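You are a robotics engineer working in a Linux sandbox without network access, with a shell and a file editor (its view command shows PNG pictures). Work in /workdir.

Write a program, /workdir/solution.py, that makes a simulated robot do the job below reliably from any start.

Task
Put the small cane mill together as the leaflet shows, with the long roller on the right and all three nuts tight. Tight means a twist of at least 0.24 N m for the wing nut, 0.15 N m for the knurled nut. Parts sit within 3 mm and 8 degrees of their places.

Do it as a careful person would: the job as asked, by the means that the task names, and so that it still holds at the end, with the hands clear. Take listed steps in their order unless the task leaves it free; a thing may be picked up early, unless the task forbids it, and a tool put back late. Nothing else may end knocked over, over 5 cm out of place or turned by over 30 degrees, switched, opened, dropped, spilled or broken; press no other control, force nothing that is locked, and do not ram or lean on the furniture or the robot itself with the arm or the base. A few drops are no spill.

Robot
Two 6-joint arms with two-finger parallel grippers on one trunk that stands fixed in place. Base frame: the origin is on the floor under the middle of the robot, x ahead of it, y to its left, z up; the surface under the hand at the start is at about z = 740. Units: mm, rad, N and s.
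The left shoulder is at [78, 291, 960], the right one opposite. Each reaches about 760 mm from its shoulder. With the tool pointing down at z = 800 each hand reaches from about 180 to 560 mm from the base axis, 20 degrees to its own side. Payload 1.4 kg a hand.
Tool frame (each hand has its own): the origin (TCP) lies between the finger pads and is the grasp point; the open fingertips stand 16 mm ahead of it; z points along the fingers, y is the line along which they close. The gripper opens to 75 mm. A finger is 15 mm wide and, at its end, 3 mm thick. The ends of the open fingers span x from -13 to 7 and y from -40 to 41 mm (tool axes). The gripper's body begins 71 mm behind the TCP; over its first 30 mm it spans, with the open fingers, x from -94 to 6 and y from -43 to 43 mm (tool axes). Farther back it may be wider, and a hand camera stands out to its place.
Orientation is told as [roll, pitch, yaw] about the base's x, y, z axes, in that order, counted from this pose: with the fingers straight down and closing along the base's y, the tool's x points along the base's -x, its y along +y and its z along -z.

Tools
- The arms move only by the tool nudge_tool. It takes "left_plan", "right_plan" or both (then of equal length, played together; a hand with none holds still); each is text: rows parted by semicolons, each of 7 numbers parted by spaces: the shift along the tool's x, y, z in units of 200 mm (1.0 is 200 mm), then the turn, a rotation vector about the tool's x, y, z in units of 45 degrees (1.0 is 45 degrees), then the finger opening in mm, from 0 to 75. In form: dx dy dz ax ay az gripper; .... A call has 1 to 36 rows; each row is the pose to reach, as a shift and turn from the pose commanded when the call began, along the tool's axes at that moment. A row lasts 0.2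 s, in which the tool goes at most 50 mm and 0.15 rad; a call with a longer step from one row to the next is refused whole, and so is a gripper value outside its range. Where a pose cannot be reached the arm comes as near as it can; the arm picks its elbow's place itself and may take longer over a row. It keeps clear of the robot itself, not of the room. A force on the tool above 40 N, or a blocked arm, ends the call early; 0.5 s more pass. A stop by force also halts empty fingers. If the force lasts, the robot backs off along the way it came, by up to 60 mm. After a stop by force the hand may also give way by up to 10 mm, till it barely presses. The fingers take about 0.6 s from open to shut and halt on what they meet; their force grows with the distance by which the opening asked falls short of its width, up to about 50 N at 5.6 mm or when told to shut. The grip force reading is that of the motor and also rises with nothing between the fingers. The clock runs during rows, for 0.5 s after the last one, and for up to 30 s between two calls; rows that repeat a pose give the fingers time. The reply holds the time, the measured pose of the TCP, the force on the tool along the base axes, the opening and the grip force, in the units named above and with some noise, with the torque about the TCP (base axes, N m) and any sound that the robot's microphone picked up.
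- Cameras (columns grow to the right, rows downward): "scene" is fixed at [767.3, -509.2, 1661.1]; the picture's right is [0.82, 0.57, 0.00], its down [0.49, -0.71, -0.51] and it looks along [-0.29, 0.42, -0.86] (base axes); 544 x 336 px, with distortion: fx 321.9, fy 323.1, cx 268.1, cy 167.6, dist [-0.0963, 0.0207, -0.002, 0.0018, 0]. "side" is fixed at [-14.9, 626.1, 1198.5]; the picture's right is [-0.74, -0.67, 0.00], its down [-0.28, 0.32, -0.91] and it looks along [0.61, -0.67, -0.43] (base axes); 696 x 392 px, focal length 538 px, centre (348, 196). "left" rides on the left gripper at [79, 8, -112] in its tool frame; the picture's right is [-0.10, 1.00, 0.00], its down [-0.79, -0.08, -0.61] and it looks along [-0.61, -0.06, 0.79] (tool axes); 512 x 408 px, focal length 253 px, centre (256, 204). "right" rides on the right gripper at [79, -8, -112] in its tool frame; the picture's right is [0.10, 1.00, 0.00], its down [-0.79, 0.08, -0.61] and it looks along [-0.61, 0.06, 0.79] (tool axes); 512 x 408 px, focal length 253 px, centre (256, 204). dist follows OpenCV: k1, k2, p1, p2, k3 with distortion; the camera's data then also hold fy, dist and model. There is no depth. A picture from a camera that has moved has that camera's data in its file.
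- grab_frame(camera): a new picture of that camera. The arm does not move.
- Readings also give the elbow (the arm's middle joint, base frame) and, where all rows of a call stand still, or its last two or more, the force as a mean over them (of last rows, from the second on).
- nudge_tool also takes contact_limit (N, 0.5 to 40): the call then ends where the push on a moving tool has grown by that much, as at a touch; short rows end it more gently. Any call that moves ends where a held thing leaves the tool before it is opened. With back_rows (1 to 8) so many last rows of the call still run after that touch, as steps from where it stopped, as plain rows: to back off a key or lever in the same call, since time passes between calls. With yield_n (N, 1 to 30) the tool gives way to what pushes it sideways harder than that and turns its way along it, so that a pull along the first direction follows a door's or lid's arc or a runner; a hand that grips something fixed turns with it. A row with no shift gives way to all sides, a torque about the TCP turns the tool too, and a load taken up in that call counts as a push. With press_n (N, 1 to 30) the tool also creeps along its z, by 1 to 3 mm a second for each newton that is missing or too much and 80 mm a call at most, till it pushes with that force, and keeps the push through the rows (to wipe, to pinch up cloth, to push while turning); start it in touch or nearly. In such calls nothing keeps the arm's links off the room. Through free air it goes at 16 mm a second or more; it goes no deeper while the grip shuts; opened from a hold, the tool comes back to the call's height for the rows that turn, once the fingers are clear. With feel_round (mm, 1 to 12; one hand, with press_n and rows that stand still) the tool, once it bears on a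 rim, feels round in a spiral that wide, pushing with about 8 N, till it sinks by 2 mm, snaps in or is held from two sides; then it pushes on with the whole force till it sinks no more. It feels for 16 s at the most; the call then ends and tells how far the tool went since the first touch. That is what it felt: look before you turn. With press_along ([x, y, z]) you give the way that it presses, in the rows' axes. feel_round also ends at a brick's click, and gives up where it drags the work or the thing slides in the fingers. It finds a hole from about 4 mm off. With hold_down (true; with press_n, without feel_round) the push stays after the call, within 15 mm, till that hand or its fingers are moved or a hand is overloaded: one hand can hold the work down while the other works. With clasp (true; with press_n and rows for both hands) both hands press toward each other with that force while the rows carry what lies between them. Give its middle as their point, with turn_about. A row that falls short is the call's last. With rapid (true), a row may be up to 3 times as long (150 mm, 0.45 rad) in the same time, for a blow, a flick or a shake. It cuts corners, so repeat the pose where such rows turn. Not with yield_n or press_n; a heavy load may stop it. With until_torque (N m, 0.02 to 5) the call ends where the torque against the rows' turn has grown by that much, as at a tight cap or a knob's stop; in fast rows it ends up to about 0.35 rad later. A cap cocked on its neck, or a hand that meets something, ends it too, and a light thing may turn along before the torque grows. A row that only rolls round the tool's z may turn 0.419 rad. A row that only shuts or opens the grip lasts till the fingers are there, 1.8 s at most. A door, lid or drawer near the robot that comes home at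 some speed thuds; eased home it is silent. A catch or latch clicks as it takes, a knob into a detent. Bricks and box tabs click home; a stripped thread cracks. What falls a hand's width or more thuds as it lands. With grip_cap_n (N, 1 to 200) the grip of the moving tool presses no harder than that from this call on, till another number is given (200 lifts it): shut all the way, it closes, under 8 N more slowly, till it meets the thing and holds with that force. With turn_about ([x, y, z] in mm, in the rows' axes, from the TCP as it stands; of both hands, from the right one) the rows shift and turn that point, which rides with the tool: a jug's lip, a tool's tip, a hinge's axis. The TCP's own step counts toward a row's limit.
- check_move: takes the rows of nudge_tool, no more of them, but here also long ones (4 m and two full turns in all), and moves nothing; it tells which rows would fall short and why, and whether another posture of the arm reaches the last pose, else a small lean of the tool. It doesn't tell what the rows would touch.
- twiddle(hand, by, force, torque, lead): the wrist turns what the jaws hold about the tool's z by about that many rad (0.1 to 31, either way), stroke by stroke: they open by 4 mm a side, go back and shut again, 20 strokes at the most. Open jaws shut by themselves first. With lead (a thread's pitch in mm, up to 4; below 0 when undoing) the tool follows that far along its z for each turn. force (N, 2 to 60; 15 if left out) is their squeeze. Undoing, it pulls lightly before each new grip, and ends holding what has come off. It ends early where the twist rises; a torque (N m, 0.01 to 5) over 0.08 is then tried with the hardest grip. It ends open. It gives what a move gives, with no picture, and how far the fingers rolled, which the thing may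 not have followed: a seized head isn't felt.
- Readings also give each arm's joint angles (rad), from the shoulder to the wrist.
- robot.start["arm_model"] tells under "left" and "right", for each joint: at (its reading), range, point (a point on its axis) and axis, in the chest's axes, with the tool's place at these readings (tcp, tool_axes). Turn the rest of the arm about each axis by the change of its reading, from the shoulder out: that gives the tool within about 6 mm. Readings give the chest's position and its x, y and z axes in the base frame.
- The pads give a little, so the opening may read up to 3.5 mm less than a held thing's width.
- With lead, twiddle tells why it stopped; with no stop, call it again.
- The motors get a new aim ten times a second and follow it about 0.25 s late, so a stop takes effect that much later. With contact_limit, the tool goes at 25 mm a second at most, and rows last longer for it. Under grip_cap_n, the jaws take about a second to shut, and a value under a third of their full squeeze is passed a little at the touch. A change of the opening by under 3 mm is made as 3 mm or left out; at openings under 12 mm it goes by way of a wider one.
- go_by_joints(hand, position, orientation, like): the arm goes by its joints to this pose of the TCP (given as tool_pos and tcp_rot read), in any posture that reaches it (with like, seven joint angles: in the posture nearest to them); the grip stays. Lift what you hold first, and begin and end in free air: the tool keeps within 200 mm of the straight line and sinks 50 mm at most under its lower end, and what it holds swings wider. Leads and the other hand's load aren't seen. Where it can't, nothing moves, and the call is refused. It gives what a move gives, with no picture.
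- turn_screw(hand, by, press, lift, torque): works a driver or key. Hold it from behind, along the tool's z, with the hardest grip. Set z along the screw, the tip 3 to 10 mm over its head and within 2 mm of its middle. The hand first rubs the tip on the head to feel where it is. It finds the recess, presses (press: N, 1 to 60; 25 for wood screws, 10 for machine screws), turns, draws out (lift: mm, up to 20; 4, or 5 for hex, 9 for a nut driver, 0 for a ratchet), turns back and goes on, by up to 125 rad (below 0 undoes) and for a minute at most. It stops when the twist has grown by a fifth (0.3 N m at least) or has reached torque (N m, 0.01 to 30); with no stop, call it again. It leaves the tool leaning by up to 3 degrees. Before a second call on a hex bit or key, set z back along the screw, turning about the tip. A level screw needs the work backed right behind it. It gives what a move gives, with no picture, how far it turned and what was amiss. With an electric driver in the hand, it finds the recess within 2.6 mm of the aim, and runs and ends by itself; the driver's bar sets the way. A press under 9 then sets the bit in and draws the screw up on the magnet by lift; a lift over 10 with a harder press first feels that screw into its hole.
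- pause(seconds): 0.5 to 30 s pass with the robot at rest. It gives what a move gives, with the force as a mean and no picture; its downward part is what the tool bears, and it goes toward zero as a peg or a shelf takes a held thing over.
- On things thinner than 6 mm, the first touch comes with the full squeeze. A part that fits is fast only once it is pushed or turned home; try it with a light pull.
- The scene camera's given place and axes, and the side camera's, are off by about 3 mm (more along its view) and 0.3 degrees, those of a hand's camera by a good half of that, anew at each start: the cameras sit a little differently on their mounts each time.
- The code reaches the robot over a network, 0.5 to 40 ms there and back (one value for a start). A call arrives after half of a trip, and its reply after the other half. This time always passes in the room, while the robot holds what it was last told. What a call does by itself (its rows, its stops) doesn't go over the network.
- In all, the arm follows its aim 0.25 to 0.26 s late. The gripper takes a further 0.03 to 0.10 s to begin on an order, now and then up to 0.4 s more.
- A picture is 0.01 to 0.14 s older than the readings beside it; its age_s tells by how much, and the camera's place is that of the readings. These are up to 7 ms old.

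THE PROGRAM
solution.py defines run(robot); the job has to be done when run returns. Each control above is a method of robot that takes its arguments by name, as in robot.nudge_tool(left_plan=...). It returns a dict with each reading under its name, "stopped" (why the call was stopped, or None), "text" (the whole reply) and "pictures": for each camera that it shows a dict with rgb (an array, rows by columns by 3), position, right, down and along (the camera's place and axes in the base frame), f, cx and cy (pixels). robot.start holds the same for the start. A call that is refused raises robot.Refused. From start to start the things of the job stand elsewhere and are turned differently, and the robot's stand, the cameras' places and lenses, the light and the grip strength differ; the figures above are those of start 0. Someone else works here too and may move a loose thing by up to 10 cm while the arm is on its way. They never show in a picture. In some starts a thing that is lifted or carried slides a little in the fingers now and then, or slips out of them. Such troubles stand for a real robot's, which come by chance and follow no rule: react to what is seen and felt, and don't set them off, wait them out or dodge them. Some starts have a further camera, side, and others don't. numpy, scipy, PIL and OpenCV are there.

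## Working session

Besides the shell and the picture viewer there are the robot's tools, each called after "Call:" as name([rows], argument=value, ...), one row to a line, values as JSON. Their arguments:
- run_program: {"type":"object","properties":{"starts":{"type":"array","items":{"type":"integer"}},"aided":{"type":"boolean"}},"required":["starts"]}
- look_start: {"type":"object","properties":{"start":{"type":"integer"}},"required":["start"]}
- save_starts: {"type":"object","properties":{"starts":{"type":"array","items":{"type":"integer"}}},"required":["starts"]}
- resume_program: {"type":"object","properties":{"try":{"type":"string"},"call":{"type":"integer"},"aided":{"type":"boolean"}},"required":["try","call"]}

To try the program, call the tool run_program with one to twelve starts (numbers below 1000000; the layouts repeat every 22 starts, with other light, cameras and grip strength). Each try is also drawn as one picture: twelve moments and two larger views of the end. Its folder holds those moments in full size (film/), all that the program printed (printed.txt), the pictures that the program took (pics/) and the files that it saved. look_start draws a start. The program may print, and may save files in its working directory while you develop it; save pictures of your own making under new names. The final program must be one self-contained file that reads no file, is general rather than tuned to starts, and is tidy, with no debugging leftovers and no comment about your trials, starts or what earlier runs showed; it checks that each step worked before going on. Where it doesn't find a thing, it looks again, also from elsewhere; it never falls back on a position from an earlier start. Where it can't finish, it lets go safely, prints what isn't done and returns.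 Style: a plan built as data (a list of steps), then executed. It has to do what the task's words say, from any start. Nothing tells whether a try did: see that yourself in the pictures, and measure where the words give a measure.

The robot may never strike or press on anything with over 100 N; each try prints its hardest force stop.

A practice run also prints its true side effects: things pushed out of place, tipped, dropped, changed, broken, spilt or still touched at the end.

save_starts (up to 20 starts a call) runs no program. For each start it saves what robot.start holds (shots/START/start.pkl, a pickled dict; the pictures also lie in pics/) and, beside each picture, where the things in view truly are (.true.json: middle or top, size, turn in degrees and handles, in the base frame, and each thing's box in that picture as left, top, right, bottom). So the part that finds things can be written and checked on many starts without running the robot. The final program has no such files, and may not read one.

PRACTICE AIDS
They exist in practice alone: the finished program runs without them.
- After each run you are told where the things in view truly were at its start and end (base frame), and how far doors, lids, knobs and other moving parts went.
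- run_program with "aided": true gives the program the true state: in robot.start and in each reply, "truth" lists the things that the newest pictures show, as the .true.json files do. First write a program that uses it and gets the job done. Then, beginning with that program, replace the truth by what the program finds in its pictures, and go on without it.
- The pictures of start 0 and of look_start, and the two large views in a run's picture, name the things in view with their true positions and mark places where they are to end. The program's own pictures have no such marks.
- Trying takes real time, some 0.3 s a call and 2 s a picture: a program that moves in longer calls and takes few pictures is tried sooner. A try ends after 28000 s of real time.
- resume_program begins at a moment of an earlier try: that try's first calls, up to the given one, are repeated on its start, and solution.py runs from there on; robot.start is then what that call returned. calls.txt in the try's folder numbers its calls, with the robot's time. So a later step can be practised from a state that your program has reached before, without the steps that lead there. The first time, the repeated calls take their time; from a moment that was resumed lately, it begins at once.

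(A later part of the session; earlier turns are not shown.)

```bash
cd /workdir; cat src/60_* src/70_*
```

```text
# ------------------------------------------------------------------------------------- world

# How each kind of thing stands: its heights over the table, the turn after which it looks the
# same, and the share of its edges that must show for it to count as found.
Stance = namedtuple('Stance', 'heights period share')
STANCES = {
    'mill': Stance([0], 4 * QUARTER, 0.34),
    'plate': Stance([12, 0], 2 * QUARTER, 0.45),
    'crank': Stance([0], 4 * QUARTER, 0.38),
    'gear': Stance([0], QUARTER, 0.2),
    'long roller': Stance([8], QUARTER, 0.33),
    'short roller': Stance([8], QUARTER, 0.33),
    'bush': Stance([0], 0, 0.38),
    'knurled nut': Stance([0], 0, 0.38),
    'strainer': Stance([0], 0, 0.38),
    'wing nut': Stance([0], 2 * QUARTER, 0.35),
}
LOOKALIKES = [['plate'], ['crank'], ['gear'], ['long roller', 'short roller'], ['bush', 'knurled nut'],
              ['strainer', 'wing nut']]
NUDGE = np.array([3, 3, 0.5, 0.02, 0.02, 0.15])
SLIP = np.array([2.5, 0.2, 2.5, 0.01, 0.08, 0.02])
Find = namedtuple('Find', 'merit pose')


def standing(position=3.0, yaw=0.1):
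    """The uncertainty of something that stands on the table."""
    return np.array([position, position, 0.25, 0.003, 0.003, yaw])


def yaws(kind, step):
    period = STANCES[kind].period
    return np.linspace(0, period, max(1, round(period / step)), endpoint=False)


def best_fit(fits):
    return max(fits, key=lambda fit: fit.share if fit else -1)


class World:
    """What is known of the table and the hands, kept up to date by pictures."""

    GRAIN = np.diag(np.square([0.08] * 3 + [0.0015] * 3))
    LIKELY, SURE = 0.22, 0.34

    def __init__(self, robot, kinds):
        self.robot, self.belief = robot, Belief()
        self.left, self.right = self.arms = [Arm(robot, self.belief, side) for side in ('left', 'right')]
        self.mill, self.rest, self.block = (Thing(self.belief, kind) for kind in ('mill', 'rest', 'block'))
        self.things, self.lost = [], [Thing(self.belief, kind) for kind in kinds]
        self.fitted, self.tried, self.steadying = {}, [], None

    def other(self, arm):
        return self.arms[arm is self.left]

    def loose(self, kind):
        return [thing for thing in self.things if thing.kind == kind and thing.parent is None]

    def on_mill(self, thing):
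        """A thing's pose in the mill's axes."""
        return inverse(self.mill.pose) @ thing.pose

    def admit(self, thing, parent, T, sigmas):
        thing.put(parent, T, sigmas)
        self.things += [thing] * (thing not in self.things)
        self.lost = [each for each in self.lost if each is not thing]

    def lose(self, thing):
        thing.put(None, thing.pose, [0] * 6)
        self.things.remove(thing)
        self.lost.append(thing)

    # following things

    def fitter(self, picture, shape, but=None):
        bodies = picture.hands + [(thing.shape, thing.pose) for thing in self.things if thing is not but]
        return Fitter(picture, shape, bodies)

    def shoot(self, arm, but=None):
        """A new picture from this arm's camera, placed by the fingers and the standing things that it shows."""
        arm.catch_up()
        picture = Picture(self.robot.grab_frame(camera=arm.side)['pictures'][arm.side], arm.camera)
        if not arm.held:
            for finger in arm.fingers:
                self.sight(picture, finger)
        self.refresh(picture)
        for thing in self.things:
            if thing is not but and not isinstance(thing.parent, Arm):
                self.sight(picture, thing)
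        return picture

    def refresh(self, picture):
        picture.fix()
        picture.hands = [(part.shape, part.pose) for arm in self.arms for part in arm.parts
                         if part.kind != 'camera' or arm.camera is not picture.camera]

    def doubt(self, picture, thing):
        """The covariance of a thing's pose as this picture's camera sees it."""
        rows = self.belief.relation(thing, picture.camera)
        return rows @ self.belief.spread @ rows.T + self.GRAIN

    def match(self, picture, thing, turn=0.0, jolt=np.zeros((6, 6)), widest=np.inf):
        """Fits a thing to the picture near where it is expected."""
        spread = self.doubt(picture, thing) + jolt @ jolt.T
        return self.fitter(picture, thing.shape, thing).fit(thing.pose @ flat_pose(yaw=turn), spread, widest)

    def learn(self, picture, thing, fit):
        if fit and fit.share > self.LIKELY:
            self.belief.observe(thing, picture.camera, inverse(picture.pose) @ fit.pose, self.doubt(picture, thing), fit.spread)
            self.refresh(picture) if picture.hands else picture.fix()
        return fit

    def sight(self, picture, thing):
        """Learns from a thing's edges if they are there; returns the fit, or None if too little shows."""
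        return self.learn(picture, thing, self.match(picture, thing))

    def track(self, picture, thing, jolt):
        """Fits a thing that may have been moved along the jolt's columns; also tells whether it was."""
        steady = self.match(picture, thing)
        for scale in (1, 2.5):
            moved = steady and self.match(picture, thing, jolt=scale * jolt)
            if moved and moved.share > max(self.SURE, steady.share + 0.15):
                self.belief.loosen(thing.slot, scale * jolt)
                return moved, True
            if not steady or steady.share > self.SURE:
                break
        return steady, False

    def follow_held(self, picture, thing, settled):
        """A held thing's own camera shows whether it has slid, but cannot well tell how far off it is."""
        slip = adjoint(inverse(thing.local) @ pose(NIB)) * SLIP
        if not settled:
            self.belief.loosen(thing.slot, np.c_[slip / 8, np.diag([0.3] * 3 + [0.005] * 3)])
        fit, slid = self.track(picture, thing, slip)
        if slid or not settled:
            self.learn(picture, thing, fit)
            sight = unit(apply(inverse(thing.pose), picture.eye) - thing.shape.centre)
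            self.belief.loosen(thing.slot, np.r_[1.2 * sight, 0, 0, 0][:, None])
        return fit

    def follow_turned(self, picture, thing, jolt):
        """Finds a thing again that may be turned by any angle."""
        self.belief.loosen(thing.slot, jolt)
        turns = yaws(thing.kind, 15 * DEG) if thing.shape.girth < 40 else [0]
        fit = best_fit(self.match(picture, thing, turn) for turn in turns)
        if fit and fit.share > self.LIKELY:
            turn = wrap(yaw_of(inverse(thing.pose) @ fit.pose), STANCES[thing.kind].period or 1e-6)
            thing.local = thing.local @ flat_pose(yaw=turn)
        return self.sight(picture, thing)

    def look(self, arm, thing, settled=True):
        """Takes a picture and learns from it, last about this thing; returns the share of its edges that showed."""
        picture = self.shoot(arm, thing)
        if thing.parent is arm:
            fit = self.follow_held(picture, thing, settled)
        elif isinstance(thing.parent, Arm):
            self.belief.loosen(thing.slot, [0.1] * 3 + [0.002] * 3)
            fit = self.sight(picture, thing)
        elif not settled:
            fit = self.follow_turned(picture, thing, [0, 0, 0, 0, 0, 0.15] if thing.parent else NUDGE)
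        elif thing.parent:
            fit = self.sight(picture, thing)
        else:
            fit = self.learn(picture, thing, self.track(picture, thing, np.diag(NUDGE))[0])
        return self.share_shown(picture, thing, fit)

    def share_shown(self, picture, thing, fit):
        """The mill's own edges must not pass for those of a part."""
        if not fit or fit.share < self.LIKELY:
            return 0
        return fit.share * (thing.shape.colours[0] == 'green' or self.fitter(picture, thing.shape, thing).greenness(fit.pose) < 0.5)

    # finding things

    def charts(self, pictures):
        """Each picture's colour maps, with what is known already left out."""
        masks = (sum(picture.outline(*body) for body in self.fitter(picture, None).screens) for picture in pictures)
        return [picture.colours(cv2.dilate(mask, np.ones((3, 3))) > 0) for picture, mask in zip(pictures, masks)]

    def votes(self, kind, pictures, charts):
        """The poses at which this kind's colours best stand out in the pictures, each with its score."""
        shape, probes = SHAPES[kind], SHAPES[kind].probes()
        colour, points = next(iter(probes.items()))
        middle = points[:, 2].mean() * UP
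        heart = {colour: points[np.argsort(np.linalg.norm(points - middle, axis=1))[:6]]}
        ring = {colour: middle + [(shape.girth + 12) * rot_z(a)[0] for a in np.arange(10) * np.pi / 5]}

        def vote(spots, yaw, probes):
            evidence = np.vstack([picture.sample(chart[colour], spots, points @ rot_z(-yaw))
                                  for picture, chart in zip(pictures, charts) for colour, points in probes.items()])
            return evidence.sum(0) / (abs(evidence).sum(0) + 0.5 * len(evidence) / len(pictures))

        def contrast(spots):
            return vote(spots, 0, heart) > np.maximum(vote(spots, 0, ring) + 0.4, 0)

        found = []
        for height in STANCES[kind].heights:
            spots = bench(max(3, shape.radius / 25)) + height * UP
            spots = np.vstack([part[contrast(part)] for part in np.array_split(spots, 4)])[:20000]
            if not len(spots):
                continue
            turns = yaws(kind, 8 / shape.girth)
            scores = np.array([vote(spots, yaw, probes) for yaw in turns])
            best, turn = scores.max(0) - 0.3 * (vote(spots, 0, ring) + 0.8), turns[scores.argmax(0)]
            for _ in range(7):
                k = best.argmax()
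                if best[k] > 0.15:
                    found.append((best[k], flat_pose(*spots[k], turn[k])))
                best[np.linalg.norm(spots - spots[k], axis=1) < 1.3 * shape.girth] = -1
        return found

    def find_mill(self, picture):
        """Looks for the mill's base, which then tells every later picture where its camera is."""
        for _, guess in self.votes('mill', [picture], self.charts([picture]))[:2]:
            self.mill.put(None, guess, standing(25, 0.15))
            fit = self.match(picture, self.mill, widest=8)
            if fit and fit.share > STANCES['mill'].share:
                self.learn(picture, self.mill, fit)
                self.things.append(self.mill)
                return True
        return False

    def judge(self, kind, vote, guess, pictures):
        """Fits a thing of this kind near the guess in the clearest pictures; None if it is not there."""
        shape = SHAPES[kind]
        fitters = [self.fitter(picture, shape) for picture in pictures]
        fitters.sort(key=lambda fitter: -len(fitter.visible(guess)[0]) / np.linalg.norm(fitter.picture.eye - guess[:3, 3]))
        turns = yaws(kind, 15 * DEG) if shape.girth < 40 else [0]
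        spread = np.diag(np.square(standing(3.5, 0.12 if shape.girth < 40 else 0.05)))
        best = best_fit(fitters[0].fit(guess @ flat_pose(yaw=turn), spread) for turn in turns)
        if not best:
            return None
        spread = np.diag(np.square(standing(2, 0.05)))
        fits = [best, *filter(None, (fitter.fit(best.pose, spread) for fitter in fitters[1:3]))]
        share, telltale = np.average([(fit.share, fit.telltale) for fit in fits], 0, [fit.count for fit in fits])
        return Find(share + (telltale + vote) / 2, upright(best.pose)) if share > STANCES[kind].share else None

    def search(self, pictures):
        """Looks for the lost things in the pictures, the big ones first."""
        for kinds in LOOKALIKES:
            wanted, sites = [thing for thing in self.lost if thing.kind in kinds], []
            charts = wanted and self.charts(pictures)
            for kind in sorted({thing.kind for thing in wanted}):
                finds = (self.judge(kind, *candidate, pictures) for candidate in self.votes(kind, pictures, charts))
                for find in sorted(filter(None, finds), key=lambda find: -find.merit):
                    near = (site for site in sites for other in site.values()
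                            if np.linalg.norm(other.pose[:2, 3] - find.pose[:2, 3]) < 1.4 * SHAPES[kind].girth)
                    site = next(near, {})
                    sites += [site] * (not site)
                    site.setdefault(kind, find)
            merits = [[site[thing.kind].merit if thing.kind in site else 0 for site in sites] for thing in wanted]
            for row, column in zip(*linear_sum_assignment(merits, maximize=True)) if sites else ():
                if merits[row][column]:
                    self.admit(wanted[row], None, sites[column][wanted[row].kind].pose, standing())
                    self.add_stand(wanted[row])

    def add_stand(self, thing):
        """The plate lies on a rest and the two rollers stand in a block."""
        rollers = [roller.position for roller in self.loose('long roller') + self.loose('short roller')]
        if thing.kind == 'plate' and thing.position[2] > TABLE + 6:
            self.admit(self.rest, None, shifted(thing.pose, -12 * UP), standing())
        elif 'roller' in thing.kind and len(rollers) == 2:
            middle, (dx, dy, _) = np.mean(rollers, 0), rollers[1] - rollers[0]
            self.admit(self.block, None, flat_pose(*middle[:2], TABLE, np.arctan2(dy, dx)), standing())


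# ------------------------------------------------------------------------------------ routes

def grip_pose(point, heading, tilt):
    """The tool's pose with the middle of its fingertips at this point."""
    R = tool_axes(heading, tilt)
    return pose(point - R @ NIB, R)


def bearing(arm, point):
    return np.arctan2(*(point - arm.linkage.foot)[1::-1])


def strain(arm, T):
    """How awkward this tool pose is for the arm; infinite if it is out of reach or meets the robot's body."""
    q = arm.linkage.solve(shifted(T, -arm.errors[6:9])) - arm.errors[:6]
    ends = np.minimum(q - Linkage.LOW, Linkage.HIGH - q)
    if arm.linkage.room(q) < 0.08 or (apply(T, [(92, 0, -128), (-100, 0, -150)])[:, 0] < [190, 245]).any():
        return np.inf
    return (max(0, 1.15 - q[2]) / 0.25) ** 2 + ((np.maximum(0.25 - ends, 0) / 0.15) ** 2).sum() + 0.3 * (q[4] - QUARTER) ** 2


def hand_parts(arm, opening):
    return [(part.shape, pose((0, side * opening, 0))) for part, side in zip(arm.parts, (-0.5, 0.5, 0, 0))]


class Room:
    """Tells how far a hand, and what it holds, stays from everything else."""

    REACH = 40.0
    LEAST = np.array([[-0.4, -0.4, 8, 8], [-0.3, -0.3, 4, 4]])
    COMFORT = np.array([[12, 12, 28, 28], [0, 0, 14, 14]])

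    def __init__(self, world, arm, opening=None, ignore=None, alone=False):
        self.parts = hand_parts(arm, opening or arm.opening)
        if arm.held and arm.held is not ignore:
            self.parts.append((arm.held.shape, arm.held.local))
        others = [] if alone else world.other(arm).parts
        self.bodies = [(thing.shape, inverse(thing.pose)) for thing in world.things + others
                       if thing is not arm.held and thing is not ignore]

    def reserve(self, arm, opening, T):
        """Keeps free the place that another hand will take at this pose."""
        self.bodies += [(shape, inverse(T @ local)) for shape, local in hand_parts(arm, opening)]

    def gap(self, part, P):
        least = self.REACH
        for shape, back in self.bodies:
            if np.linalg.norm(apply(back @ P, part.centre) - shape.centre) < shape.radius + part.radius + least:
                least = min(least, shape.gap(apply(back @ P, part.skin), max(least, 0)))
        return least

    def gaps(self, T):
        """The free space round each of the hand's parts, and half its height, with the tool at this pose."""
        placed = [(part, T @ local) for part, local in self.parts]
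        return np.array([[self.gap(part, P) for part, P in placed],
                         [((part.skin @ P[2, :3]).min() + P[2, 3] - TABLE) / 2 for part, P in placed]])

    def crowding(self, T):
        gaps = self.gaps(T)[:, :4]
        return np.inf if (gaps < self.LEAST).any() else ((np.maximum(self.COMFORT - gaps, 0) / 7) ** 2).sum()


def ranked(options, extra):
    """The (cost, choice) pairs, cheapest first, once each choice's extra cost is added; that is worked out only as needed."""
    queue = sorted((cost, index, False, choice) for index, (cost, choice) in enumerate(options))
    while queue and queue[0][0] < np.inf:
        cost, index, complete, choice = heapq.heappop(queue)
        if complete:
            yield cost, choice
        else:
            heapq.heappush(queue, (cost + extra(choice), index, True, choice))


def cheapest(options, extra):
    return next(ranked(options, extra), (np.inf, None))


def stride(arm, a, b, pace):
    """Postures from a to b, at most about this many millimetres apart and closer at both ends."""
    step = difference(arm.linkage.forward(a), arm.linkage.forward(b))
    count = int(1.5 * max(np.linalg.norm(step[:3]), 250 * np.linalg.norm(step[3:]), 200 * abs(b - a).max()) / pace) + 1
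    return [a + (b - a) * (1 - np.cos(angle)) / 2 for angle in np.linspace(0, np.pi, count + 1)[1:]]


def raised(arm, q, level):
    """A posture with the tool lifted to this height, and drawn in as far as that takes."""
    T = arm.true_pose(q)
    if level < T[2, 3] + 5:
        return q
    inward = unit((arm.linkage.foot - T[:3, 3]) * [1, 1, 0])
    postures = [arm.posture(shifted(T, (level - T[2, 3]) * UP + way * inward)) for way in range(0, 150, 10)]
    return Linkage.within(next((each for each in postures if each[2] > min(q[2], 0.75)), postures[-1]), 0.07)


def backed_off(arm, q):
    """A posture with the tool drawn back along the fingers and out to the arm's own side."""
    T = arm.true_pose(q)
    return Linkage.within(arm.posture(shifted(T, -50 * T[:3, 2] + [0, -50 * arm.linkage.sign, 0])), 0.07)


def feasible(world, arm, postures, afterwards=()):
    """Asks the robot whether the arm can go through these postures, and the other arm then through those."""
    other = world.other(arm)
    postures = postures[::-1][::1 + len(postures) // 30][::-1]
    plans = arm.plan((q, arm.grip) for q in postures + postures[-1:] * len(afterwards))
    if afterwards:
        plans.update(other.plan((q, other.grip) for q in [other.aim] * len(postures) + afterwards))
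    return not any('fall short' in key for key in world.robot.check_move(**plans))


def route(world, arm, goal, opening, afterwards):
    """The lowest way to a true pose that keeps clear of everything: the postures on the way up, and those after."""
    rooms, start, end = (Room(world, arm), Room(world, arm, opening)), arm.q, arm.posture(goal)
    ends = [(T[:3, 3], room.gaps(T)) for room, T in zip(rooms, (arm.pose, goal))]
    home = arm.posture(parking(arm))

    def postures(corners, pace):
        return [q for a, b in zip(corners, corners[1:]) if a is not b for q in stride(arm, a, b, pace)]

    def squeeze(legs):
        worst = 0
        for room, q in ((room, q) for room, leg in zip(rooms, legs) for q in postures(leg, 22)):
            T = arm.true_pose(q)
            needed = np.min([gaps + 0.25 * np.linalg.norm(T[:3, 3] - at) - 3 for at, gaps in ends], 0)
            worst = max(worst, (np.minimum(needed, 22) - room.gaps(T)).max())
            if worst > 12:
                return np.inf
        return worst

    low, ways = min(at[2] for at, _ in ends), []
    for out, back in ((start, end), (backed_off(arm, start), end), (start, backed_off(arm, end))):
        for level, via in itertools.product(np.arange(low, max(low, 1080) + 1, 25), ([], [home])):
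            cost, top = 0.01 * (level - low) + 3 * len(via) + 4 * (out is not start or back is not end), raised(arm, out, level)
            ways.append((cost, ([start, out, top], [top, *via, raised(arm, back, level), back, end])))
    for _, legs in itertools.islice(ranked(ways, squeeze), 8):
        up, onward = (postures(leg, 30) for leg in legs)
        if feasible(world, arm, up + onward, afterwards):
            return up, onward
    return None


def go_to_any(world, arm, choices, opening=None, afterwards=()):
    """Goes to the first of the (cost, pose) pairs to which there is a way; tells whether there was one."""
    for _, goal in itertools.islice(choices, 8):
        way = route(world, arm, goal, opening, afterwards)
        if way:
            arm.follow(way[0] + way[1], [arm.grip] * len(way[0]) + [opening or arm.grip] * len(way[1]))
            return True
    return False


def travel(world, arm, goal, opening=None):
    if not go_to_any(world, arm, [(0, goal)], opening):
        raise Trouble(f'no free way for the {arm.side} arm')


def parking(arm):
    return pose((300, -380 * arm.linkage.sign, 1020), tool_axes(0, 0))


def parked(arm):
    return np.linalg.norm(arm.position - parking(arm)[:3, 3]) < 40


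def park(world, arm):
    if arm is not world.steadying and not arm.held and not parked(arm):
        travel(world, arm, parking(arm), 75)


def overlook(world, arm, point):
    """Brings this arm's camera high over a point on the table, which then shows clear of the fingers."""
    options, room = [], Room(world, arm, 75)
    for turn, tilt, height in itertools.product((-20, 0, 20), range(-12, 55, 6), (220, 260)):
        R = tool_axes(bearing(arm, point) + turn * DEG, tilt * DEG)
        sight, eye = R @ [-0.34, 0, 0.94], R @ arm.camera.local[:3, 3]
        T = pose(point + sight * (eye[2] + height) / sight[2] - eye, R)
        options.append((strain(arm, T) + abs(tilt) / 15 + abs(turn) / 40 + height / 40, T))
    return go_to_any(world, arm, ranked(options, lambda T: 0 if room.gaps(T).min() > 25 else np.inf), 75)


def watch(world, arm, point, depth=0):
    """Brings this arm's camera to where it sees the point well, while the other hand may go down by the depth."""
    other = world.other(arm)
    room, across = Room(world, arm, 75), unit(point - other.camera.position)
    screens = list(room.bodies)
    for rise in (-depth, 35):
        room.reserve(other, other.opening + GAPE, shifted(other.pose, rise * UP))
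    ring = point + np.array([(12 * np.cos(a), 12 * np.sin(a), 3) for a in np.arange(8) * np.pi / 4])

    def view(T):
        eye = apply(T, arm.camera.local[:3, 3])
        hidden = sum(shape.hides(apply(back, ring), apply(back, eye), 2) for shape, back in screens) > 0
        least = min(room.gaps(T).min(), room.REACH)
        wrists = (each.linkage.chain(q)[1][3:5] for each, q in ((arm, arm.posture(T)), (other, other.q)))
        apart = cdist(*wrists).min()
        return np.inf if least < 18 or apart < 150 else 6 * hidden.mean() + (room.REACH - least) / 8 + max(0, 210 - apart) / 20

    options = []
    for turn, tilt, ahead in itertools.product(range(-75, 76, 15), range(0, 61, 12), (80, 110, 140, 180)):
        R = tool_axes(bearing(arm, point) + turn * DEG, tilt * DEG)
        T = pose(point - ahead * R[:, 2], R)
        alike = unit(point - apply(T, arm.camera.local[:3, 3])) @ across
        options.append((strain(arm, T) / 2 + ahead / 50 + 5 * alike ** 2 + abs(tilt - 30) / 30, T))
    closer = np.array([-8, 8 * other.linkage.sign, 0])
    afterwards = [other.posture(shifted(other.pose, closer + rise * UP)) for rise in (0, 30, -depth)]
    return go_to_any(world, arm, ranked(options, view), 75, afterwards)
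```

```bash
cd /workdir; cat src/75_* src/80_*
```

```text
# ------------------------------------------------------------------------------------- grips

# Where the fingertips go on a thing, the tool's headings that come to the same there, the width that
# the fingers meet and how far that may vary, and the least tilt that keeps the hand off the rest of it.
Grip = namedtuple('Grip', 'point headings width leeway tilt', defaults=[3.5, 0])
ROUND, SQUARE = tuple(np.arange(24) * 15 * DEG), tuple(np.arange(4) * QUARTER)
GRIPS = {
    'strainer': [Grip((0, 0, 17), ROUND, 28.6)],
    'bush': [Grip((0, 0, 16.3), ROUND, 25.2)],
    'short roller': [Grip((0, 0, 88), SQUARE, 8.2)],
    'long roller': [Grip((0, 0, 92), SQUARE, 8.2)],
    'plate': [Grip((0, 0, 2.5), SQUARE[::2], 32)],
    'wing nut': [Grip((0, 0, 4), SQUARE[::2], 15.5)],
    'gear': [Grip((0, 0, 12), SQUARE, 17)],
    'crank': [Grip((42, 0, 4), (0,), 11, tilt=20 * DEG), Grip((42, 0, 4), (np.pi,), 11)],
    'knurled nut': [Grip((0, 0, 4), ROUND, 25)],
}
KNOB_GRIPS = [Grip((102.1, 0, 28), (heading,), 22.4) for heading in ROUND]
# These will do for moving a thing on the table, but are not exact enough for fitting it.
ROUGH_GRIPS = {'crank': KNOB_GRIPS, 'gear': [Grip((0, 0, 12), ROUND, 21, 7)]}
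WEIGHTS = {'short roller': 5.5, 'long roller': 5.6, 'plate': 4.0, 'crank': 1.3, 'gear': 0.8, 'bush': 0.4}
GAPE = 18
Hold = namedtuple('Hold', 'arm grip tilt')
Carry = namedtuple('Carry', 'cost arm grip tilt tool goal', defaults=[None] * 5)


class Place:
    """The ways to hold a thing that stands at one of these poses, and what each costs."""

    def __init__(self, world, thing, poses, grips, care=1, rise=40):
        self.rooms = {(arm, width): Room(world, arm, width + GAPE, thing, alone=True)
                      for arm in world.arms for width in {grip.width for grip in grips}}
        self.options, self.chosen, self.pose = {}, {}, poses[0]
        for arm, grip, S in itertools.product(world.arms, grips, poses):
            point = apply(S, grip.point)
            headings = [yaw_of(S) + turn for turn in grip.headings if np.cos(yaw_of(S) + turn - bearing(arm, point)) > -0.2]
            for heading, tilt in itertools.product(headings, np.arange(grip.tilt, 71 * DEG, 5 * DEG)):
                T = grip_pose(point, heading, tilt)
                failures = sum(tried.arm is arm and abs(tried.tilt - tilt) < 8 * DEG for tried in world.tried)
                cost = care * max(strain(arm, T), strain(arm, shifted(T, rise * UP))) + 0.5 * failures ** 2
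                if cost < np.inf:
                    self.options.setdefault(Hold(arm, grip, tilt), []).append((cost, T))

    def least(self, hold):
        return min(cost for cost, _ in self.options[hold])

    def best(self, hold):
        """The cost, with the room round the hand counted in, and the tool's pose."""
        if hold not in self.chosen:
            self.chosen[hold] = cheapest(self.options[hold], self.rooms[hold.arm, hold.grip.width].crowding)
        return self.chosen[hold]


def plan_carry(start, end):
    """The best way to carry a thing from one place to another; the tool's pose is in the thing's axes."""
    def extra(hold):
        return sum(place.best(hold)[0] - place.least(hold) for place in (start, end))

    cost, hold = cheapest([(((hold.tilt - 0.4) / 0.4) ** 2 + start.least(hold) + end.least(hold), hold)
                           for hold in start.options if hold in end.options], extra)
    if hold is None:
        return Carry(np.inf)
    tool = inverse(start.pose) @ start.best(hold)[1]
    return Carry(cost, *hold, tool, end.best(hold)[1] @ inverse(tool))


def plan_hold(place):
    """The best way to hold a thing where it is."""
    carry = plan_carry(place, place)
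    if not carry.arm:
        raise Trouble('no hand can get at it')
    return carry


def free_spots(world, thing):
    """Poses on the table with room round the thing, the handiest first."""
    room = Room(world, world.left, ignore=thing, alone=True)
    spots = [flat_pose(x, y, TABLE, yaw) @ flat_pose(-thing.shape.centre[0])
             for x in range(340, 560, 50) for y in range(-420, 421, 60) for yaw in yaws(thing.kind, 30 * DEG)]

    def remoteness(T):
        middle = apply(T, thing.shape.centre)
        reach = min(np.linalg.norm((middle - arm.linkage.foot)[:2]) for arm in world.arms)
        return abs(reach - 390) + 0.3 * np.linalg.norm(middle - thing.position)

    return (T for T in sorted(spots, key=remoteness) if room.gap(thing.shape, T) > 30)


def plan_relay(world, thing, end, bound):
    """The first leg of a carry by way of the table, if both legs together cost less than the bound."""
    grips = GRIPS[thing.kind] + ROUGH_GRIPS.get(thing.kind, [])
    start, best = Place(world, thing, [upright(thing.pose)], grips), None
    for count, T in enumerate(free_spots(world, thing)):
        if best and bound < 4 + count / 6:
            break
        onward = plan_carry(Place(world, thing, [T], GRIPS[thing.kind]), end).cost
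        leg = onward < bound and plan_carry(start, Place(world, thing, [T], grips))
        if leg and leg.cost + onward < bound:
            best, bound = leg, leg.cost + onward
    return best


Sweep = namedtuple('Sweep', 'arm first last tilt')
NUT_GAPE = {'wing nut': 54, 'knurled nut': 44}


def nut_hold(world, seat, heading, tilt):
    """The fingertips stay just over where the nut ends up, which is low enough all the way down."""
    return grip_pose(apply(world.mill.pose, (*seat.place[:2], seat.tight + 5.5)), heading, tilt)


def plan_sweep(world, seat, arms):
    """The arm, tilt and run of headings with which a nut is best turned."""
    options, nut = [], world.fitted[seat]
    for arm, tilt in itertools.product(arms, np.array([26, 32, 38, 46, 54]) * DEG):
        room = Room(world, arm, NUT_GAPE[nut.kind], nut, alone=not world.steadying)
        headings = bearing(arm, nut.position) + np.arange(60, -61, -5) * DEG
        tools = [nut_hold(world, seat, heading, tilt) for heading in headings]
        free = [strain(arm, T) < 2.2 and (room.gaps(T)[0] > [0, 0, 12, 12]).all() for T in tools]
        for usable, run in itertools.groupby(zip(free, headings), lambda pair: pair[0]):
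            run = [heading for _, heading in run]
            if usable and len(run) > 6:
                options.append((run[0] - run[-1] - 1.5 * abs(tilt - 32 * DEG), Sweep(arm, run[0], run[-1], tilt)))
    if not options:
        raise Trouble(f'no hand can turn the {nut.kind}')
    return max(options, key=lambda option: option[0])[1]


# ---------------------------------------------------------------------------------- handling

VIEWS = [
    [(470, -90), (430, -330), (620, -300), (470, 90), (430, 300), (620, 220)],
    [(330, -150), (600, -60), (600, -460), (380, -460), (330, 130), (640, 60), (570, 380), (350, 400)],
]


def survey(world, rounds, done):
    """Looks over the table, one round of points after another, until that has done what was wanted."""
    for points in rounds:
        views = []
        for x, y in points:
            arm = world.arms[int(y < 0)]
            park(world, world.other(arm))
            if overlook(world, arm, np.array([x, y, TABLE])):
                picture = world.shoot(arm)
                if world.things or world.find_mill(picture):
                    views.append((picture, world.mill.pose))
        if views:
            world.search([picture.carry(world.mill.pose @ inverse(then)) for picture, then in views])
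        if done():
            return True
    return False


def find(world, kind):
    """Looks for a lost thing, first where it was last and then all over the table."""
    def found():
        return bool(world.loose(kind))

    places = [thing.position[:2] for thing in world.lost if thing.kind == kind and thing.position.any()]
    near = [[place + step for step in steps] for place in places for steps in ([(0, 0)], [(-70, 0), (50, -80), (50, 80)])]
    if not found() and not survey(world, near + VIEWS, found):
        raise Trouble(f'the {kind} is nowhere to be seen')


def tool_on(thing, carry, rise=0):
    """The tool's pose for a grip on a standing thing, or so much above that."""
    level = upright(thing.pose)
    return shifted(level @ carry.tool, apply(thing.pose, carry.grip.point) - apply(level, carry.grip.point) + rise * UP)


def clearance(thing, point):
    """How far the fingertips must rise from this point of a thing to be well above it."""
    skin = thing.shape.skin
    return skin[np.linalg.norm((skin - point)[:, :2], axis=1) < 30, 2].max() - point[2] + 16


def confirm(world, arm, thing, settled=True):
    if not world.look(arm, thing, settled) and not world.look(arm, thing, False):
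        if thing.parent is None:
            world.lose(thing)
        raise Trouble(f'the {thing.kind} is not where it was')


def inspect(world, thing, carry):
    """Takes a close look at a thing from well above."""
    park(world, world.other(carry.arm))
    travel(world, carry.arm, tool_on(thing, carry, clearance(thing, carry.grip.point) + 30), 75)
    confirm(world, carry.arm, thing, False)


def reach(world, thing, carry, opening):
    """Brings the open fingers exactly to the grip's point."""
    arm, point = carry.arm, carry.grip.point
    park(world, world.other(arm))
    travel(world, arm, tool_on(thing, carry, clearance(thing, point)), opening)
    confirm(world, arm, thing)
    arm.glide(tool_on(thing, carry, 16))
    for tolerance in (1.3, 1.6, 2, 2.5, 3, 3.5):
        arm.ease(tool_on(thing, carry))
        confirm(world, arm, thing)
        if np.linalg.norm(apply(arm.pose, NIB) - apply(thing.pose, point)) < tolerance:
            return
    raise Trouble(f'the fingers do not get to the {thing.kind}')


def grasp(world, thing, carry):
    arm, grip = carry.arm, carry.grip
    reach(world, thing, carry, grip.width + GAPE + 4)
    arm.set_grip(0)
    if abs(arm.opening - grip.width) > grip.leeway:
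        raise Trouble(f'the fingers shut to {arm.opening:.0f} mm on the {thing.kind}')


def take(world, thing, carry):
    arm = carry.arm
    grasp(world, thing, carry)
    world.look(arm, thing)
    arm.held, arm.width, arm.origin = thing, arm.opening, upright(thing.pose)
    thing.hand_to(arm, [0.1] * 3 + [0.004] * 3)
    arm.bear(WEIGHTS.get(thing.kind, 0.1))
    arm.lift(35)
    check_held(world, arm, False)


def check_held(world, arm, settled=True):
    if arm.opening < arm.width / 2:
        raise Trouble(f'the {arm.held.kind} has slipped out of the fingers')
    if not world.look(arm, arm.held, settled) and not world.look(arm, arm.held, False):
        raise Trouble(f'the {arm.held.kind} does not show in the fingers')


def let_go(world, arm, parent, T, sigmas):
    """Opens the fingers on a thing that now stands at this pose, and rises clear of it."""
    thing = arm.held
    point = apply(inverse(thing.local), NIB)
    arm.bear(0)
    arm.release(arm.width + GAPE)
    arm.held = None
    world.admit(thing, parent, T, sigmas)
    arm.lift(clearance(thing, point) + 4)


def set_down(world, arm, T):
    """Stands the held thing at this pose in the room; a roller goes back into its hole."""
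    thing = arm.held
    rim = 14 * ('roller' in thing.kind)

    def tool(rise):
        return shifted(T, rise * UP) @ inverse(thing.local)

    travel(world, arm, tool(rim + 25))
    check_held(world, arm, False)
    for _ in range(1 + 2 * bool(rim)):
        arm.ease(tool(rim + 5))
    arm.dip(thing.position[2] - T[2, 3] + 4, thing.position)
    let_go(world, arm, None, flat_pose(*thing.position[:2], T[2, 3], yaw_of(thing.pose)), standing())
    confirm(world, arm, thing, False)


def fetch(world, kind, goals, rise):
    """Takes up a thing in a grip that suits one of the goals on the mill and the way down to it; returns the hand and that goal."""
    def places(thing):
        return (Place(world, thing, [upright(thing.pose)], GRIPS[kind]),
                Place(world, thing, [world.mill.pose @ goal for goal in goals], GRIPS[kind], 2, rise))

    def first_sight(thing):
        carry = plan_carry(*places(thing))
        if not carry.arm:
            start = Place(world, thing, [upright(thing.pose)], GRIPS[kind] + ROUGH_GRIPS.get(kind, []))
            carry = plan_carry(start, start)._replace(cost=1e3)
        return carry, thing

    find(world, kind)
    carry, thing = min(map(first_sight, world.loose(kind)), key=lambda option: option[0].cost if option[0].arm else np.inf)
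    if not carry.arm:
        raise Trouble(f'no hand reaches the {kind}')
    inspect(world, thing, carry)
    for relays_left in (2, 1, 0):
        start, end = places(thing)
        carry = plan_carry(start, end)
        leg = relays_left and carry.cost > 8 and 'roller' not in kind and plan_relay(world, thing, end, carry.cost - 4)
        if not leg:
            break
        take(world, thing, leg)
        set_down(world, leg.arm, upright(leg.goal))
    if not carry.arm:
        raise Trouble(f'no hand can carry the {kind} to its place')
    goal = inverse(world.mill.pose) @ carry.goal
    world.tried.append(carry)
    take(world, thing, carry)
    return carry.arm, flat_pose(*goals[0][:3, 3], yaw_of(goal))
```

```bash
cd /workdir; cat src/85_* src/90_* src/95_*
```

```text
# ----------------------------------------------------------------------------------- fitting

# Where a part goes, in the mill's axes: its place, the height at which it first meets what takes
# it, the way to put it in, its yaw (None for any), the seat of the roller whose square it sits on,
# and for a nut the height at which it is tight.
Seat = namedtuple('Seat', 'kind place rim way yaw shaft tight', defaults=[None] * 3)
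SEATED = 1.6
PUSH = Grip((0, 0, 26), ROUND, 0)


class Insertion:
    """Brings a held thing to the entry of its seat, with the other hand's camera watching from the side."""

    def __init__(self, world, arm, seat, goal):
        self.world, self.arm, self.seat, self.goal = world, arm, seat, goal
        self.thing, self.watcher = arm.held, None

    def target(self, height):
        return self.world.mill.pose @ shifted(self.goal, (height - self.goal[2, 3]) * UP)

    def tool(self, height):
        return self.target(height) @ inverse(self.thing.local)

    def height(self):
        return self.world.on_mill(self.thing)[2, 3]

    def look(self, settled=True):
        check_held(self.world, self.arm, settled)
        if self.watcher:
            self.world.look(self.watcher, self.thing)

    def approach(self):
        world, arm, rim = self.world, self.arm, self.seat.rim
        travel(world, arm, self.tool(rim + 26))
        check_held(world, arm, False)
        arm.ease(self.tool(rim + 10))
        if watch(world, world.other(arm), self.target(rim)[:3, 3], rim + 10 - self.goal[2, 3]):
            self.watcher = world.other(arm)
        self.look()

    def miss(self):
        """By how much the thing would miss its entry if the shoulder alone lowered it."""
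        off = self.thing.position - self.target(self.seat.rim)[:3, 3]
        return np.linalg.norm(off - off[2] * self.arm.swoop(self.thing.position)[0])

    def aim(self):
        """Comes down again and again until the arm happens to rest right over the entry."""
        for tolerance in np.linspace(0.55, 1.3, 12):
            self.arm.ease(shifted(self.tool(self.seat.rim), 4 * self.arm.swoop(self.thing.position)[0]))
            if self.miss() < tolerance + 0.2:
                self.look()
                if self.miss() < tolerance:
                    return

    def wiggle(self):
        """Presses lightly and works the thing to and fro."""
        centre = self.target(self.height())[:3, 3]
        square = self.seat.shaft is not None
        poses = [shifted(swung(self.tool(self.height()), centre, square * 0.16 * np.sin(angle / 3)),
                         2.2 * np.sin(angle / 6) * rot_z(angle)[0]) for angle in np.linspace(0, 6 * np.pi, 31)]
        self.arm.drag(poses, 4)

    def sinks_to(self, height):
        """Goes straight down, with a wiggle where it catches; tells whether it got there."""
        start = self.height()
        self.arm.drag([self.tool(each) for each in np.linspace(start, height - 1.5, int(abs(start - height) / 3) + 3)])
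        if self.height() > height + 3:
            self.wiggle()
        return self.height() < height + 3

    def enter(self, depth):
        self.arm.dip(max(2, self.height() - self.seat.rim + depth), self.thing.position)

    def off_centre(self):
        return np.linalg.norm((self.world.on_mill(self.thing) - self.goal)[:2, 3])

    # The three ways to put a thing in; each tells whether it may now be let go.

    def lower(self):
        """All the way down, for what fits loosely."""
        rim, bottom = self.seat.rim, self.goal[2, 3]
        self.enter(6)
        if not all(map(self.sinks_to, np.linspace(rim, bottom, int((rim - bottom) / 13) + 2)[1:])):
            return False
        for force in (5, 10):
            self.arm.press(force, self.thing.position)
            self.look(False)
            if self.height() < bottom + SEATED and self.off_centre() < 3 and lean_of(self.world.on_mill(self.thing)) < 6 * DEG:
                return True
        return False

    def press(self):
        """With a firm push, for what fits tightly."""
        self.enter(6)
        self.look()
        if self.off_centre() > 1.5:
            return False
        for force in (30, 36):
            self.arm.press(force, self.thing.position)
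            self.look(False)
            if self.height() < self.goal[2, 3] + 1:
                break
        return self.height() < self.seat.rim - 4

    def guide(self):
        """Just short of the bottom, for a roller: held on its bush, it would lever that askew."""
        self.enter(6)
        return self.sinks_to(self.goal[2, 3] + 5)

    def run(self):
        self.approach()
        for _ in range(4):
            self.aim()
            if self.seat.way(self):
                return
            self.arm.relax()
            self.arm.lift(self.seat.rim + 12 - self.height())
            self.look(False)
        raise Trouble(f'the {self.thing.kind} does not go in')


def goals_for(world, seat):
    """The poses on the mill at which a part would sit right."""
    if seat.yaw is None:
        return [flat_pose(*seat.place, yaw) for yaw in yaws(seat.kind, 15 * DEG)]
    turn = wrap(yaw_of(world.on_mill(world.fitted[seat.shaft])) - seat.yaw, QUARTER) if seat.shaft else 0
    return [flat_pose(*seat.place, seat.yaw + turn)]


def examine(world, arm, seat, thing):
    """Finds out how a part that this hand has just left sits in its seat."""
    T = flat_pose(*seat.place, yaw_of(world.on_mill(thing)))
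    cameras = [arm] + [world.other(arm)] * (not parked(world.other(arm)))
    for lean in (0.035, 0.12):
        world.admit(thing, world.mill, T, [0.6, 0.6, 40 * lean, lean, max(lean, 0.1 * (seat.kind == 'crank')), 0.04])
        if world.look(arm, thing) > STANCES[seat.kind].share:
            world.fitted[seat] = thing
            return [world.look(each, thing) for each in cameras[1:]]
        arm.lift(15)
    world.fitted.pop(seat, None)
    world.lose(thing)
    raise Trouble(f'the {seat.kind} does not show in its seat')


def fit_part(world, seat):
    arm, goal = fetch(world, seat.kind, goals_for(world, seat), seat.rim + 28 - seat.place[2])
    thing = arm.held
    Insertion(world, arm, seat, goal).run()
    for other in world.fitted.values():
        world.belief.loosen(other.slot, [0.2, 0.2, 0.1, 0.004, 0.004, 0.03 * (other.kind != 'plate')])
    let_go(world, arm, world.mill, goal, [0.5] * 3 + [0.02] * 3)
    examine(world, arm, seat, thing)


def push_home(world, seat):
    """Pushes a bush down with both fingertips if it stands proud or askew."""
    bush = world.fitted[seat]
    for force in (30, 36):
        T = world.on_mill(bush)
        if T[2, 3] + bush.shape.girth * lean_of(T) < seat.place[2] + 0.8:
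            return
        carry = plan_hold(Place(world, bush, [upright(bush.pose)], [PUSH]))
        reach(world, bush, carry, GAPE)
        carry.arm.dip(6, apply(carry.arm.pose, NIB))
        carry.arm.press(force, apply(carry.arm.pose, NIB))
        carry.arm.lift(22)
        examine(world, carry.arm, seat, bush)
    if world.on_mill(bush)[2, 3] > seat.place[2] + 2.5:
        raise Trouble('the bush does not go home')


def straighten(world, seat):
    """Takes a leaning roller by its top and sets it upright, and its bush with it."""
    roller = world.fitted[seat]
    for limit in (1.8, 2.2, 2.6):
        if lean_of(world.on_mill(roller)) < limit * DEG:
            return
        carry = plan_hold(Place(world, roller, [upright(roller.pose)], GRIPS[seat.kind]))
        arm = carry.arm
        grasp(world, roller, carry)
        goal = world.mill.pose @ flat_pose(*seat.place, yaw_of(world.on_mill(roller))) @ inverse(roller.pose) @ arm.pose
        aim = goal
        for _ in range(3):
            arm.drag([between(arm.pose, aim, share) for share in np.linspace(0, 1, 5)], 12)
            miss = (goal[:3, 3] - arm.position) * [1, 1, 0]
            if np.linalg.norm(miss) < 1:
                break
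            aim = shifted(aim, 0.7 * miss)
        arm.release(carry.grip.width + GAPE)
        arm.lift(clearance(roller, carry.grip.point) + 4)
        watch(world, world.other(arm), apply(roller.pose, roller.shape.centre))
        examine(world, arm, seat, roller)


# -------------------------------------------------------------------------------------- nuts

PITCH = 1.25
SNUG = 0.42


class Spanner:
    """Turns a nut with the fingers, stroke by stroke."""

    def __init__(self, world, seat):
        self.world, self.seat, self.nut, self.gape = world, seat, world.fitted[seat], NUT_GAPE[seat.kind]
        arms = [arm for arm in world.arms if arm is not world.steadying]
        self.arm, self.first, self.last, self.tilt = plan_sweep(world, seat, arms)

    def hold(self, heading, rise=0):
        return shifted(nut_hold(self.world, self.seat, heading, self.tilt), rise * UP)

    def look(self):
        self.world.belief.loosen(self.nut.slot, [0.1, 0.1, 0.6, 0.003, 0.003, 0])
        confirm(self.world, self.arm, self.nut, False)

    def come(self):
        """Brings the open fingers over the nut."""
        park(self.world, self.world.other(self.arm))
        travel(self.world, self.arm, self.hold(self.first, 42), self.gape)
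        self.look()
        self.arm.glide(self.hold(self.first, 18))

    def back(self):
        """Opens the fingers and turns them back round the nut."""
        arm, heading = self.arm, heading_of(self.arm.pose)
        headings = np.linspace(heading, self.first, int(abs(self.first - heading) / 0.13) + 2)
        arm.release(self.gape)
        arm.follow([arm.posture(self.hold(each, 8)) for each in headings])

    def gripping(self):
        return self.arm.opening > 10

    def take(self, look):
        """Shuts the fingers on the nut, at the beginning of a stroke."""
        for _ in range(5):
            self.arm.ease(self.hold(self.first))
            if look:
                self.look()
            if np.linalg.norm(self.arm.position - self.hold(self.first)[:3, 3]) < 4:
                self.arm.send([self.arm.aim] * 2, 0)
                if self.gripping():
                    return
                self.arm.set_grip(self.gape)
                look = True
        raise Trouble(f'the fingers miss the {self.nut.kind}')

    def turn(self, start, angles, **options):
        """Turns the nut from one angle to another, counted from this pose of the tool; tells whether it was stopped."""
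        before, centre = heading_of(self.arm.pose), apply(self.world.mill.pose, self.seat.place)
        steps = np.linspace(*angles, int(abs(angles[1] - angles[0]) / 0.13) + 2)
        stop = self.arm.drag([swung(start, centre, angle) for angle in steps], 2.5, **options)
        turned = wrap(heading_of(self.arm.pose) - before)
        self.nut.local = self.nut.local @ flat_pose(z=PITCH * turned / (2 * np.pi), yaw=turned)
        return bool(stop)

    def runs_free(self):
        """One quick stroke; tells whether the nut still turned easily."""
        start = self.arm.pose
        return not self.turn(start, (0, self.last - heading_of(start)), until_torque=0.3) and self.arm.moment[2] < SNUG

    def draws_up(self, torque):
        """Turns on in small steps to the end of the stroke; tells whether the torque was reached."""
        start = self.arm.pose
        angles = np.arange(0, self.last - heading_of(start), -7 * DEG)
        for step in itertools.takewhile(lambda _: self.gripping(), zip(angles, angles[1:])):
            self.turn(start, step)
            if self.arm.moment[2] > torque:
                return True
        return False

    def leave(self):
        self.arm.relax()
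        self.arm.set_grip(self.gape)
        self.look()
        self.arm.lift(36)


def tighten(world, seat, torque):
    """Runs a nut down its thread and draws it up until the wrist reads this torque."""
    spanner, snug = Spanner(world, seat), False
    spanner.come()
    for stroke in range(int(70 / (spanner.first - spanner.last))):
        spanner.take(stroke % 5 == 0)
        if snug or not spanner.runs_free():
            if spanner.draws_up(torque):
                break
            snug = not snug or spanner.arm.moment[2] > SNUG
        spanner.back()
    else:
        raise Trouble(f'the {seat.kind} does not get tight')
    spanner.leave()
    if world.on_mill(spanner.nut)[2, 3] > seat.tight + SEATED:
        raise Trouble(f'the {seat.kind} is stuck above its seat')


def hold_crank(world, seat, nut_seat):
    """One hand takes the crank by its knob and holds it level, out of the way of the hand that turns the nut."""
    crank, sweep = world.fitted[seat], plan_sweep(world, nut_seat, world.arms)
    place = Place(world, crank, [upright(crank.pose)], KNOB_GRIPS)
    place.options = {hold: options for hold, options in place.options.items() if hold.arm is not sweep.arm}
    for room, share in itertools.product(place.rooms.values(), (0.2, 0.5, 0.8)):
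        heading = sweep.first + share * (sweep.last - sweep.first)
        room.reserve(sweep.arm, NUT_GAPE[nut_seat.kind], nut_hold(world, nut_seat, heading, sweep.tilt))
    carry = plan_hold(place)
    world.belief.loosen(crank.slot, [0.5, 0.5, 0.5, 0.02, 0.03, 0.1])
    grasp(world, crank, carry)
    world.steadying = carry.arm
    world.admit(crank, world.mill, flat_pose(*seat.place[:2], seat.place[2] + 1, yaw_of(world.on_mill(crank))),
                [1, 1, 1, 0.03, 0.03, 0.03])
    carry.arm.glide(tool_on(crank, carry), 3)


def free_crank(world):
    arm, world.steadying = world.steadying, None
    if arm:
        arm.relax()
        arm.set_grip(KNOB_GRIPS[0].width + GAPE)
        arm.lift(48)
        park(world, arm)


def turn_crank(world, seat, nut_seat, yaw):
    """Turns the crank to this yaw by its nut, clockwise only, so that the nut stays tight."""
    crank, spanner = world.fitted[seat], Spanner(world, nut_seat)
    spanner.come()
    for _ in range(4):
        world.belief.loosen(crank.slot, [0.5, 0.5, 0.5, 0.02, 0.02, 0.1])
        confirm(world, spanner.arm, crank)
        angle = wrap(yaw - yaw_of(world.on_mill(crank)))
        if angle > -4 * DEG:
            break
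        spanner.take(True)
        before = heading_of(spanner.arm.pose)
        spanner.turn(spanner.arm.pose, (0, max(angle, spanner.last - before)))
        crank.local = crank.local @ flat_pose(yaw=wrap(heading_of(spanner.arm.pose) - before))
        spanner.back()
    spanner.leave()


# -------------------------------------------------------------------------------------- plan

def take_stock(world):
    for arm in world.arms:
        arm.jump(arm.posture(parking(arm)))
    survey(world, VIEWS + VIEWS[:1], lambda: not world.lost)
    if not world.things:
        raise Trouble('the mill is nowhere to be seen')


def clear_hands(world):
    for arm in world.arms:
        park(world, arm)


def withdraw(world, arm):
    """Takes an empty hand away, or puts back what it holds."""
    if arm.held and arm.opening < arm.width / 2:
        world.lose(arm.held)
        arm.held = None
        arm.bear(0)
    if arm.held:
        arm.relax()
        if arm.held.position[2] < TABLE + 180:
            arm.lift(45)
        set_down(world, arm, arm.origin)
    elif arm is not world.steadying and not parked(arm):
        arm.release(max(arm.grip, arm.opening + GAPE * (arm.grip == 0)))
    park(world, arm)


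def recover(world):
    """After a trouble, frees both hands, the wider open one first; tells whether that worked."""
    arms = sorted(world.arms, key=lambda arm: -arm.grip)
    return any(all([attempt(world, withdraw, arm) for arm in arms]) for _ in range(3))


STRAINER = Seat('strainer', (-60, 0, 39.6), 48.2, Insertion.lower)
LEFT_BUSH = Seat('bush', (0, 24, 40.6), 51.3, Insertion.press)
RIGHT_BUSH = Seat('bush', (0, -24, 40.6), 51.3, Insertion.press)
SHORT_ROLLER = Seat('short roller', (0, 24, 47), 61, Insertion.guide, -30 * DEG)
LONG_ROLLER = Seat('long roller', (0, -24, 47), 61, Insertion.guide, 45 * DEG)
PLATE = Seat('plate', (0, 0, 118.2), 174, Insertion.lower, QUARTER)
LEFT_WING_NUT = Seat('wing nut', (0, 85.1, 136), 142.7, Insertion.lower, tight=128.7)
RIGHT_WING_NUT = Seat('wing nut', (0, -85.1, 136), 142.7, Insertion.lower, tight=128.7)
LEFT_GEAR = Seat('gear', (0, 24, 129.8), 149, Insertion.lower, SHORT_ROLLER.yaw, SHORT_ROLLER)
RIGHT_GEAR = Seat('gear', (0, -24, 129.8), 174, Insertion.lower, LONG_ROLLER.yaw, LONG_ROLLER)
CRANK = Seat('crank', (0, -24, 148.4), 174, Insertion.lower, LONG_ROLLER.yaw, LONG_ROLLER)
KNURLED_NUT = Seat('knurled nut', (0, -24, 168.6), 174, Insertion.lower, tight=162.8)

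# The torques are wrist readings, which include about 0.17 N m of the joints' own friction.
Step = namedtuple('Step', 'name action details', defaults=[()])
PLAN = [
    Step('find the mill and its parts', take_stock),
    Step('put the strainer into the spout', fit_part, [STRAINER]),
    Step('press in the left bush', fit_part, [LEFT_BUSH]),
    Step('see that the left bush is home', push_home, [LEFT_BUSH]),
    Step('press in the right bush', fit_part, [RIGHT_BUSH]),
    Step('see that the right bush is home', push_home, [RIGHT_BUSH]),
    Step('stand the short roller on the left', fit_part, [SHORT_ROLLER]),
    Step('see that the short roller is upright', straighten, [SHORT_ROLLER]),
    Step('stand the long roller on the right', fit_part, [LONG_ROLLER]),
    Step('see that the long roller is upright', straighten, [LONG_ROLLER]),
    Step('lay the bridge plate on', fit_part, [PLATE]),
    Step('put the left wing nut on', fit_part, [LEFT_WING_NUT]),
    Step('tighten the left wing nut', tighten, [LEFT_WING_NUT, 0.8]),
    Step('put the right wing nut on', fit_part, [RIGHT_WING_NUT]),
    Step('tighten the right wing nut', tighten, [RIGHT_WING_NUT, 0.8]),
    Step('put the left gear on', fit_part, [LEFT_GEAR]),
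    Step('put the right gear on', fit_part, [RIGHT_GEAR]),
    Step('put the crank on', fit_part, [CRANK]),
    Step('put the knurled nut on', fit_part, [KNURLED_NUT]),
    Step('hold the crank', hold_crank, [CRANK, KNURLED_NUT]),
    Step('tighten the knurled nut', tighten, [KNURLED_NUT, 0.58]),
    Step('let go of the crank', free_crank),
    Step('turn the crank as the leaflet shows it', turn_crank, [CRANK, KNURLED_NUT, 15 * DEG]),
    Step('take the hands away', clear_hands),
]
ATTEMPTS = 5


def attempt(world, action, *details):
    """Tells whether the action went through."""
    try:
        action(world, *details)
        return True
    except (Trouble, world.robot.Refused) as trouble:
        print(f'  {trouble}')
        return False


def carry_out(world, step):
    world.tried = []
    for _ in range(ATTEMPTS):
        if attempt(world, step.action, *step.details):
            return True
        if not recover(world):
            break
    return False


def give_up(world):
    attempt(world, free_crank)
    recover(world)


def run(robot):
    world = World(robot, [step.details[0].kind for step in PLAN if step.action is fit_part])
    for number, step in enumerate(PLAN):
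        print(step.name)
        if not carry_out(world, step):
            give_up(world)
            print('Not done: ' + '; '.join(step.name for step in PLAN[number:]))
            return
    print('The mill is put together.')
```

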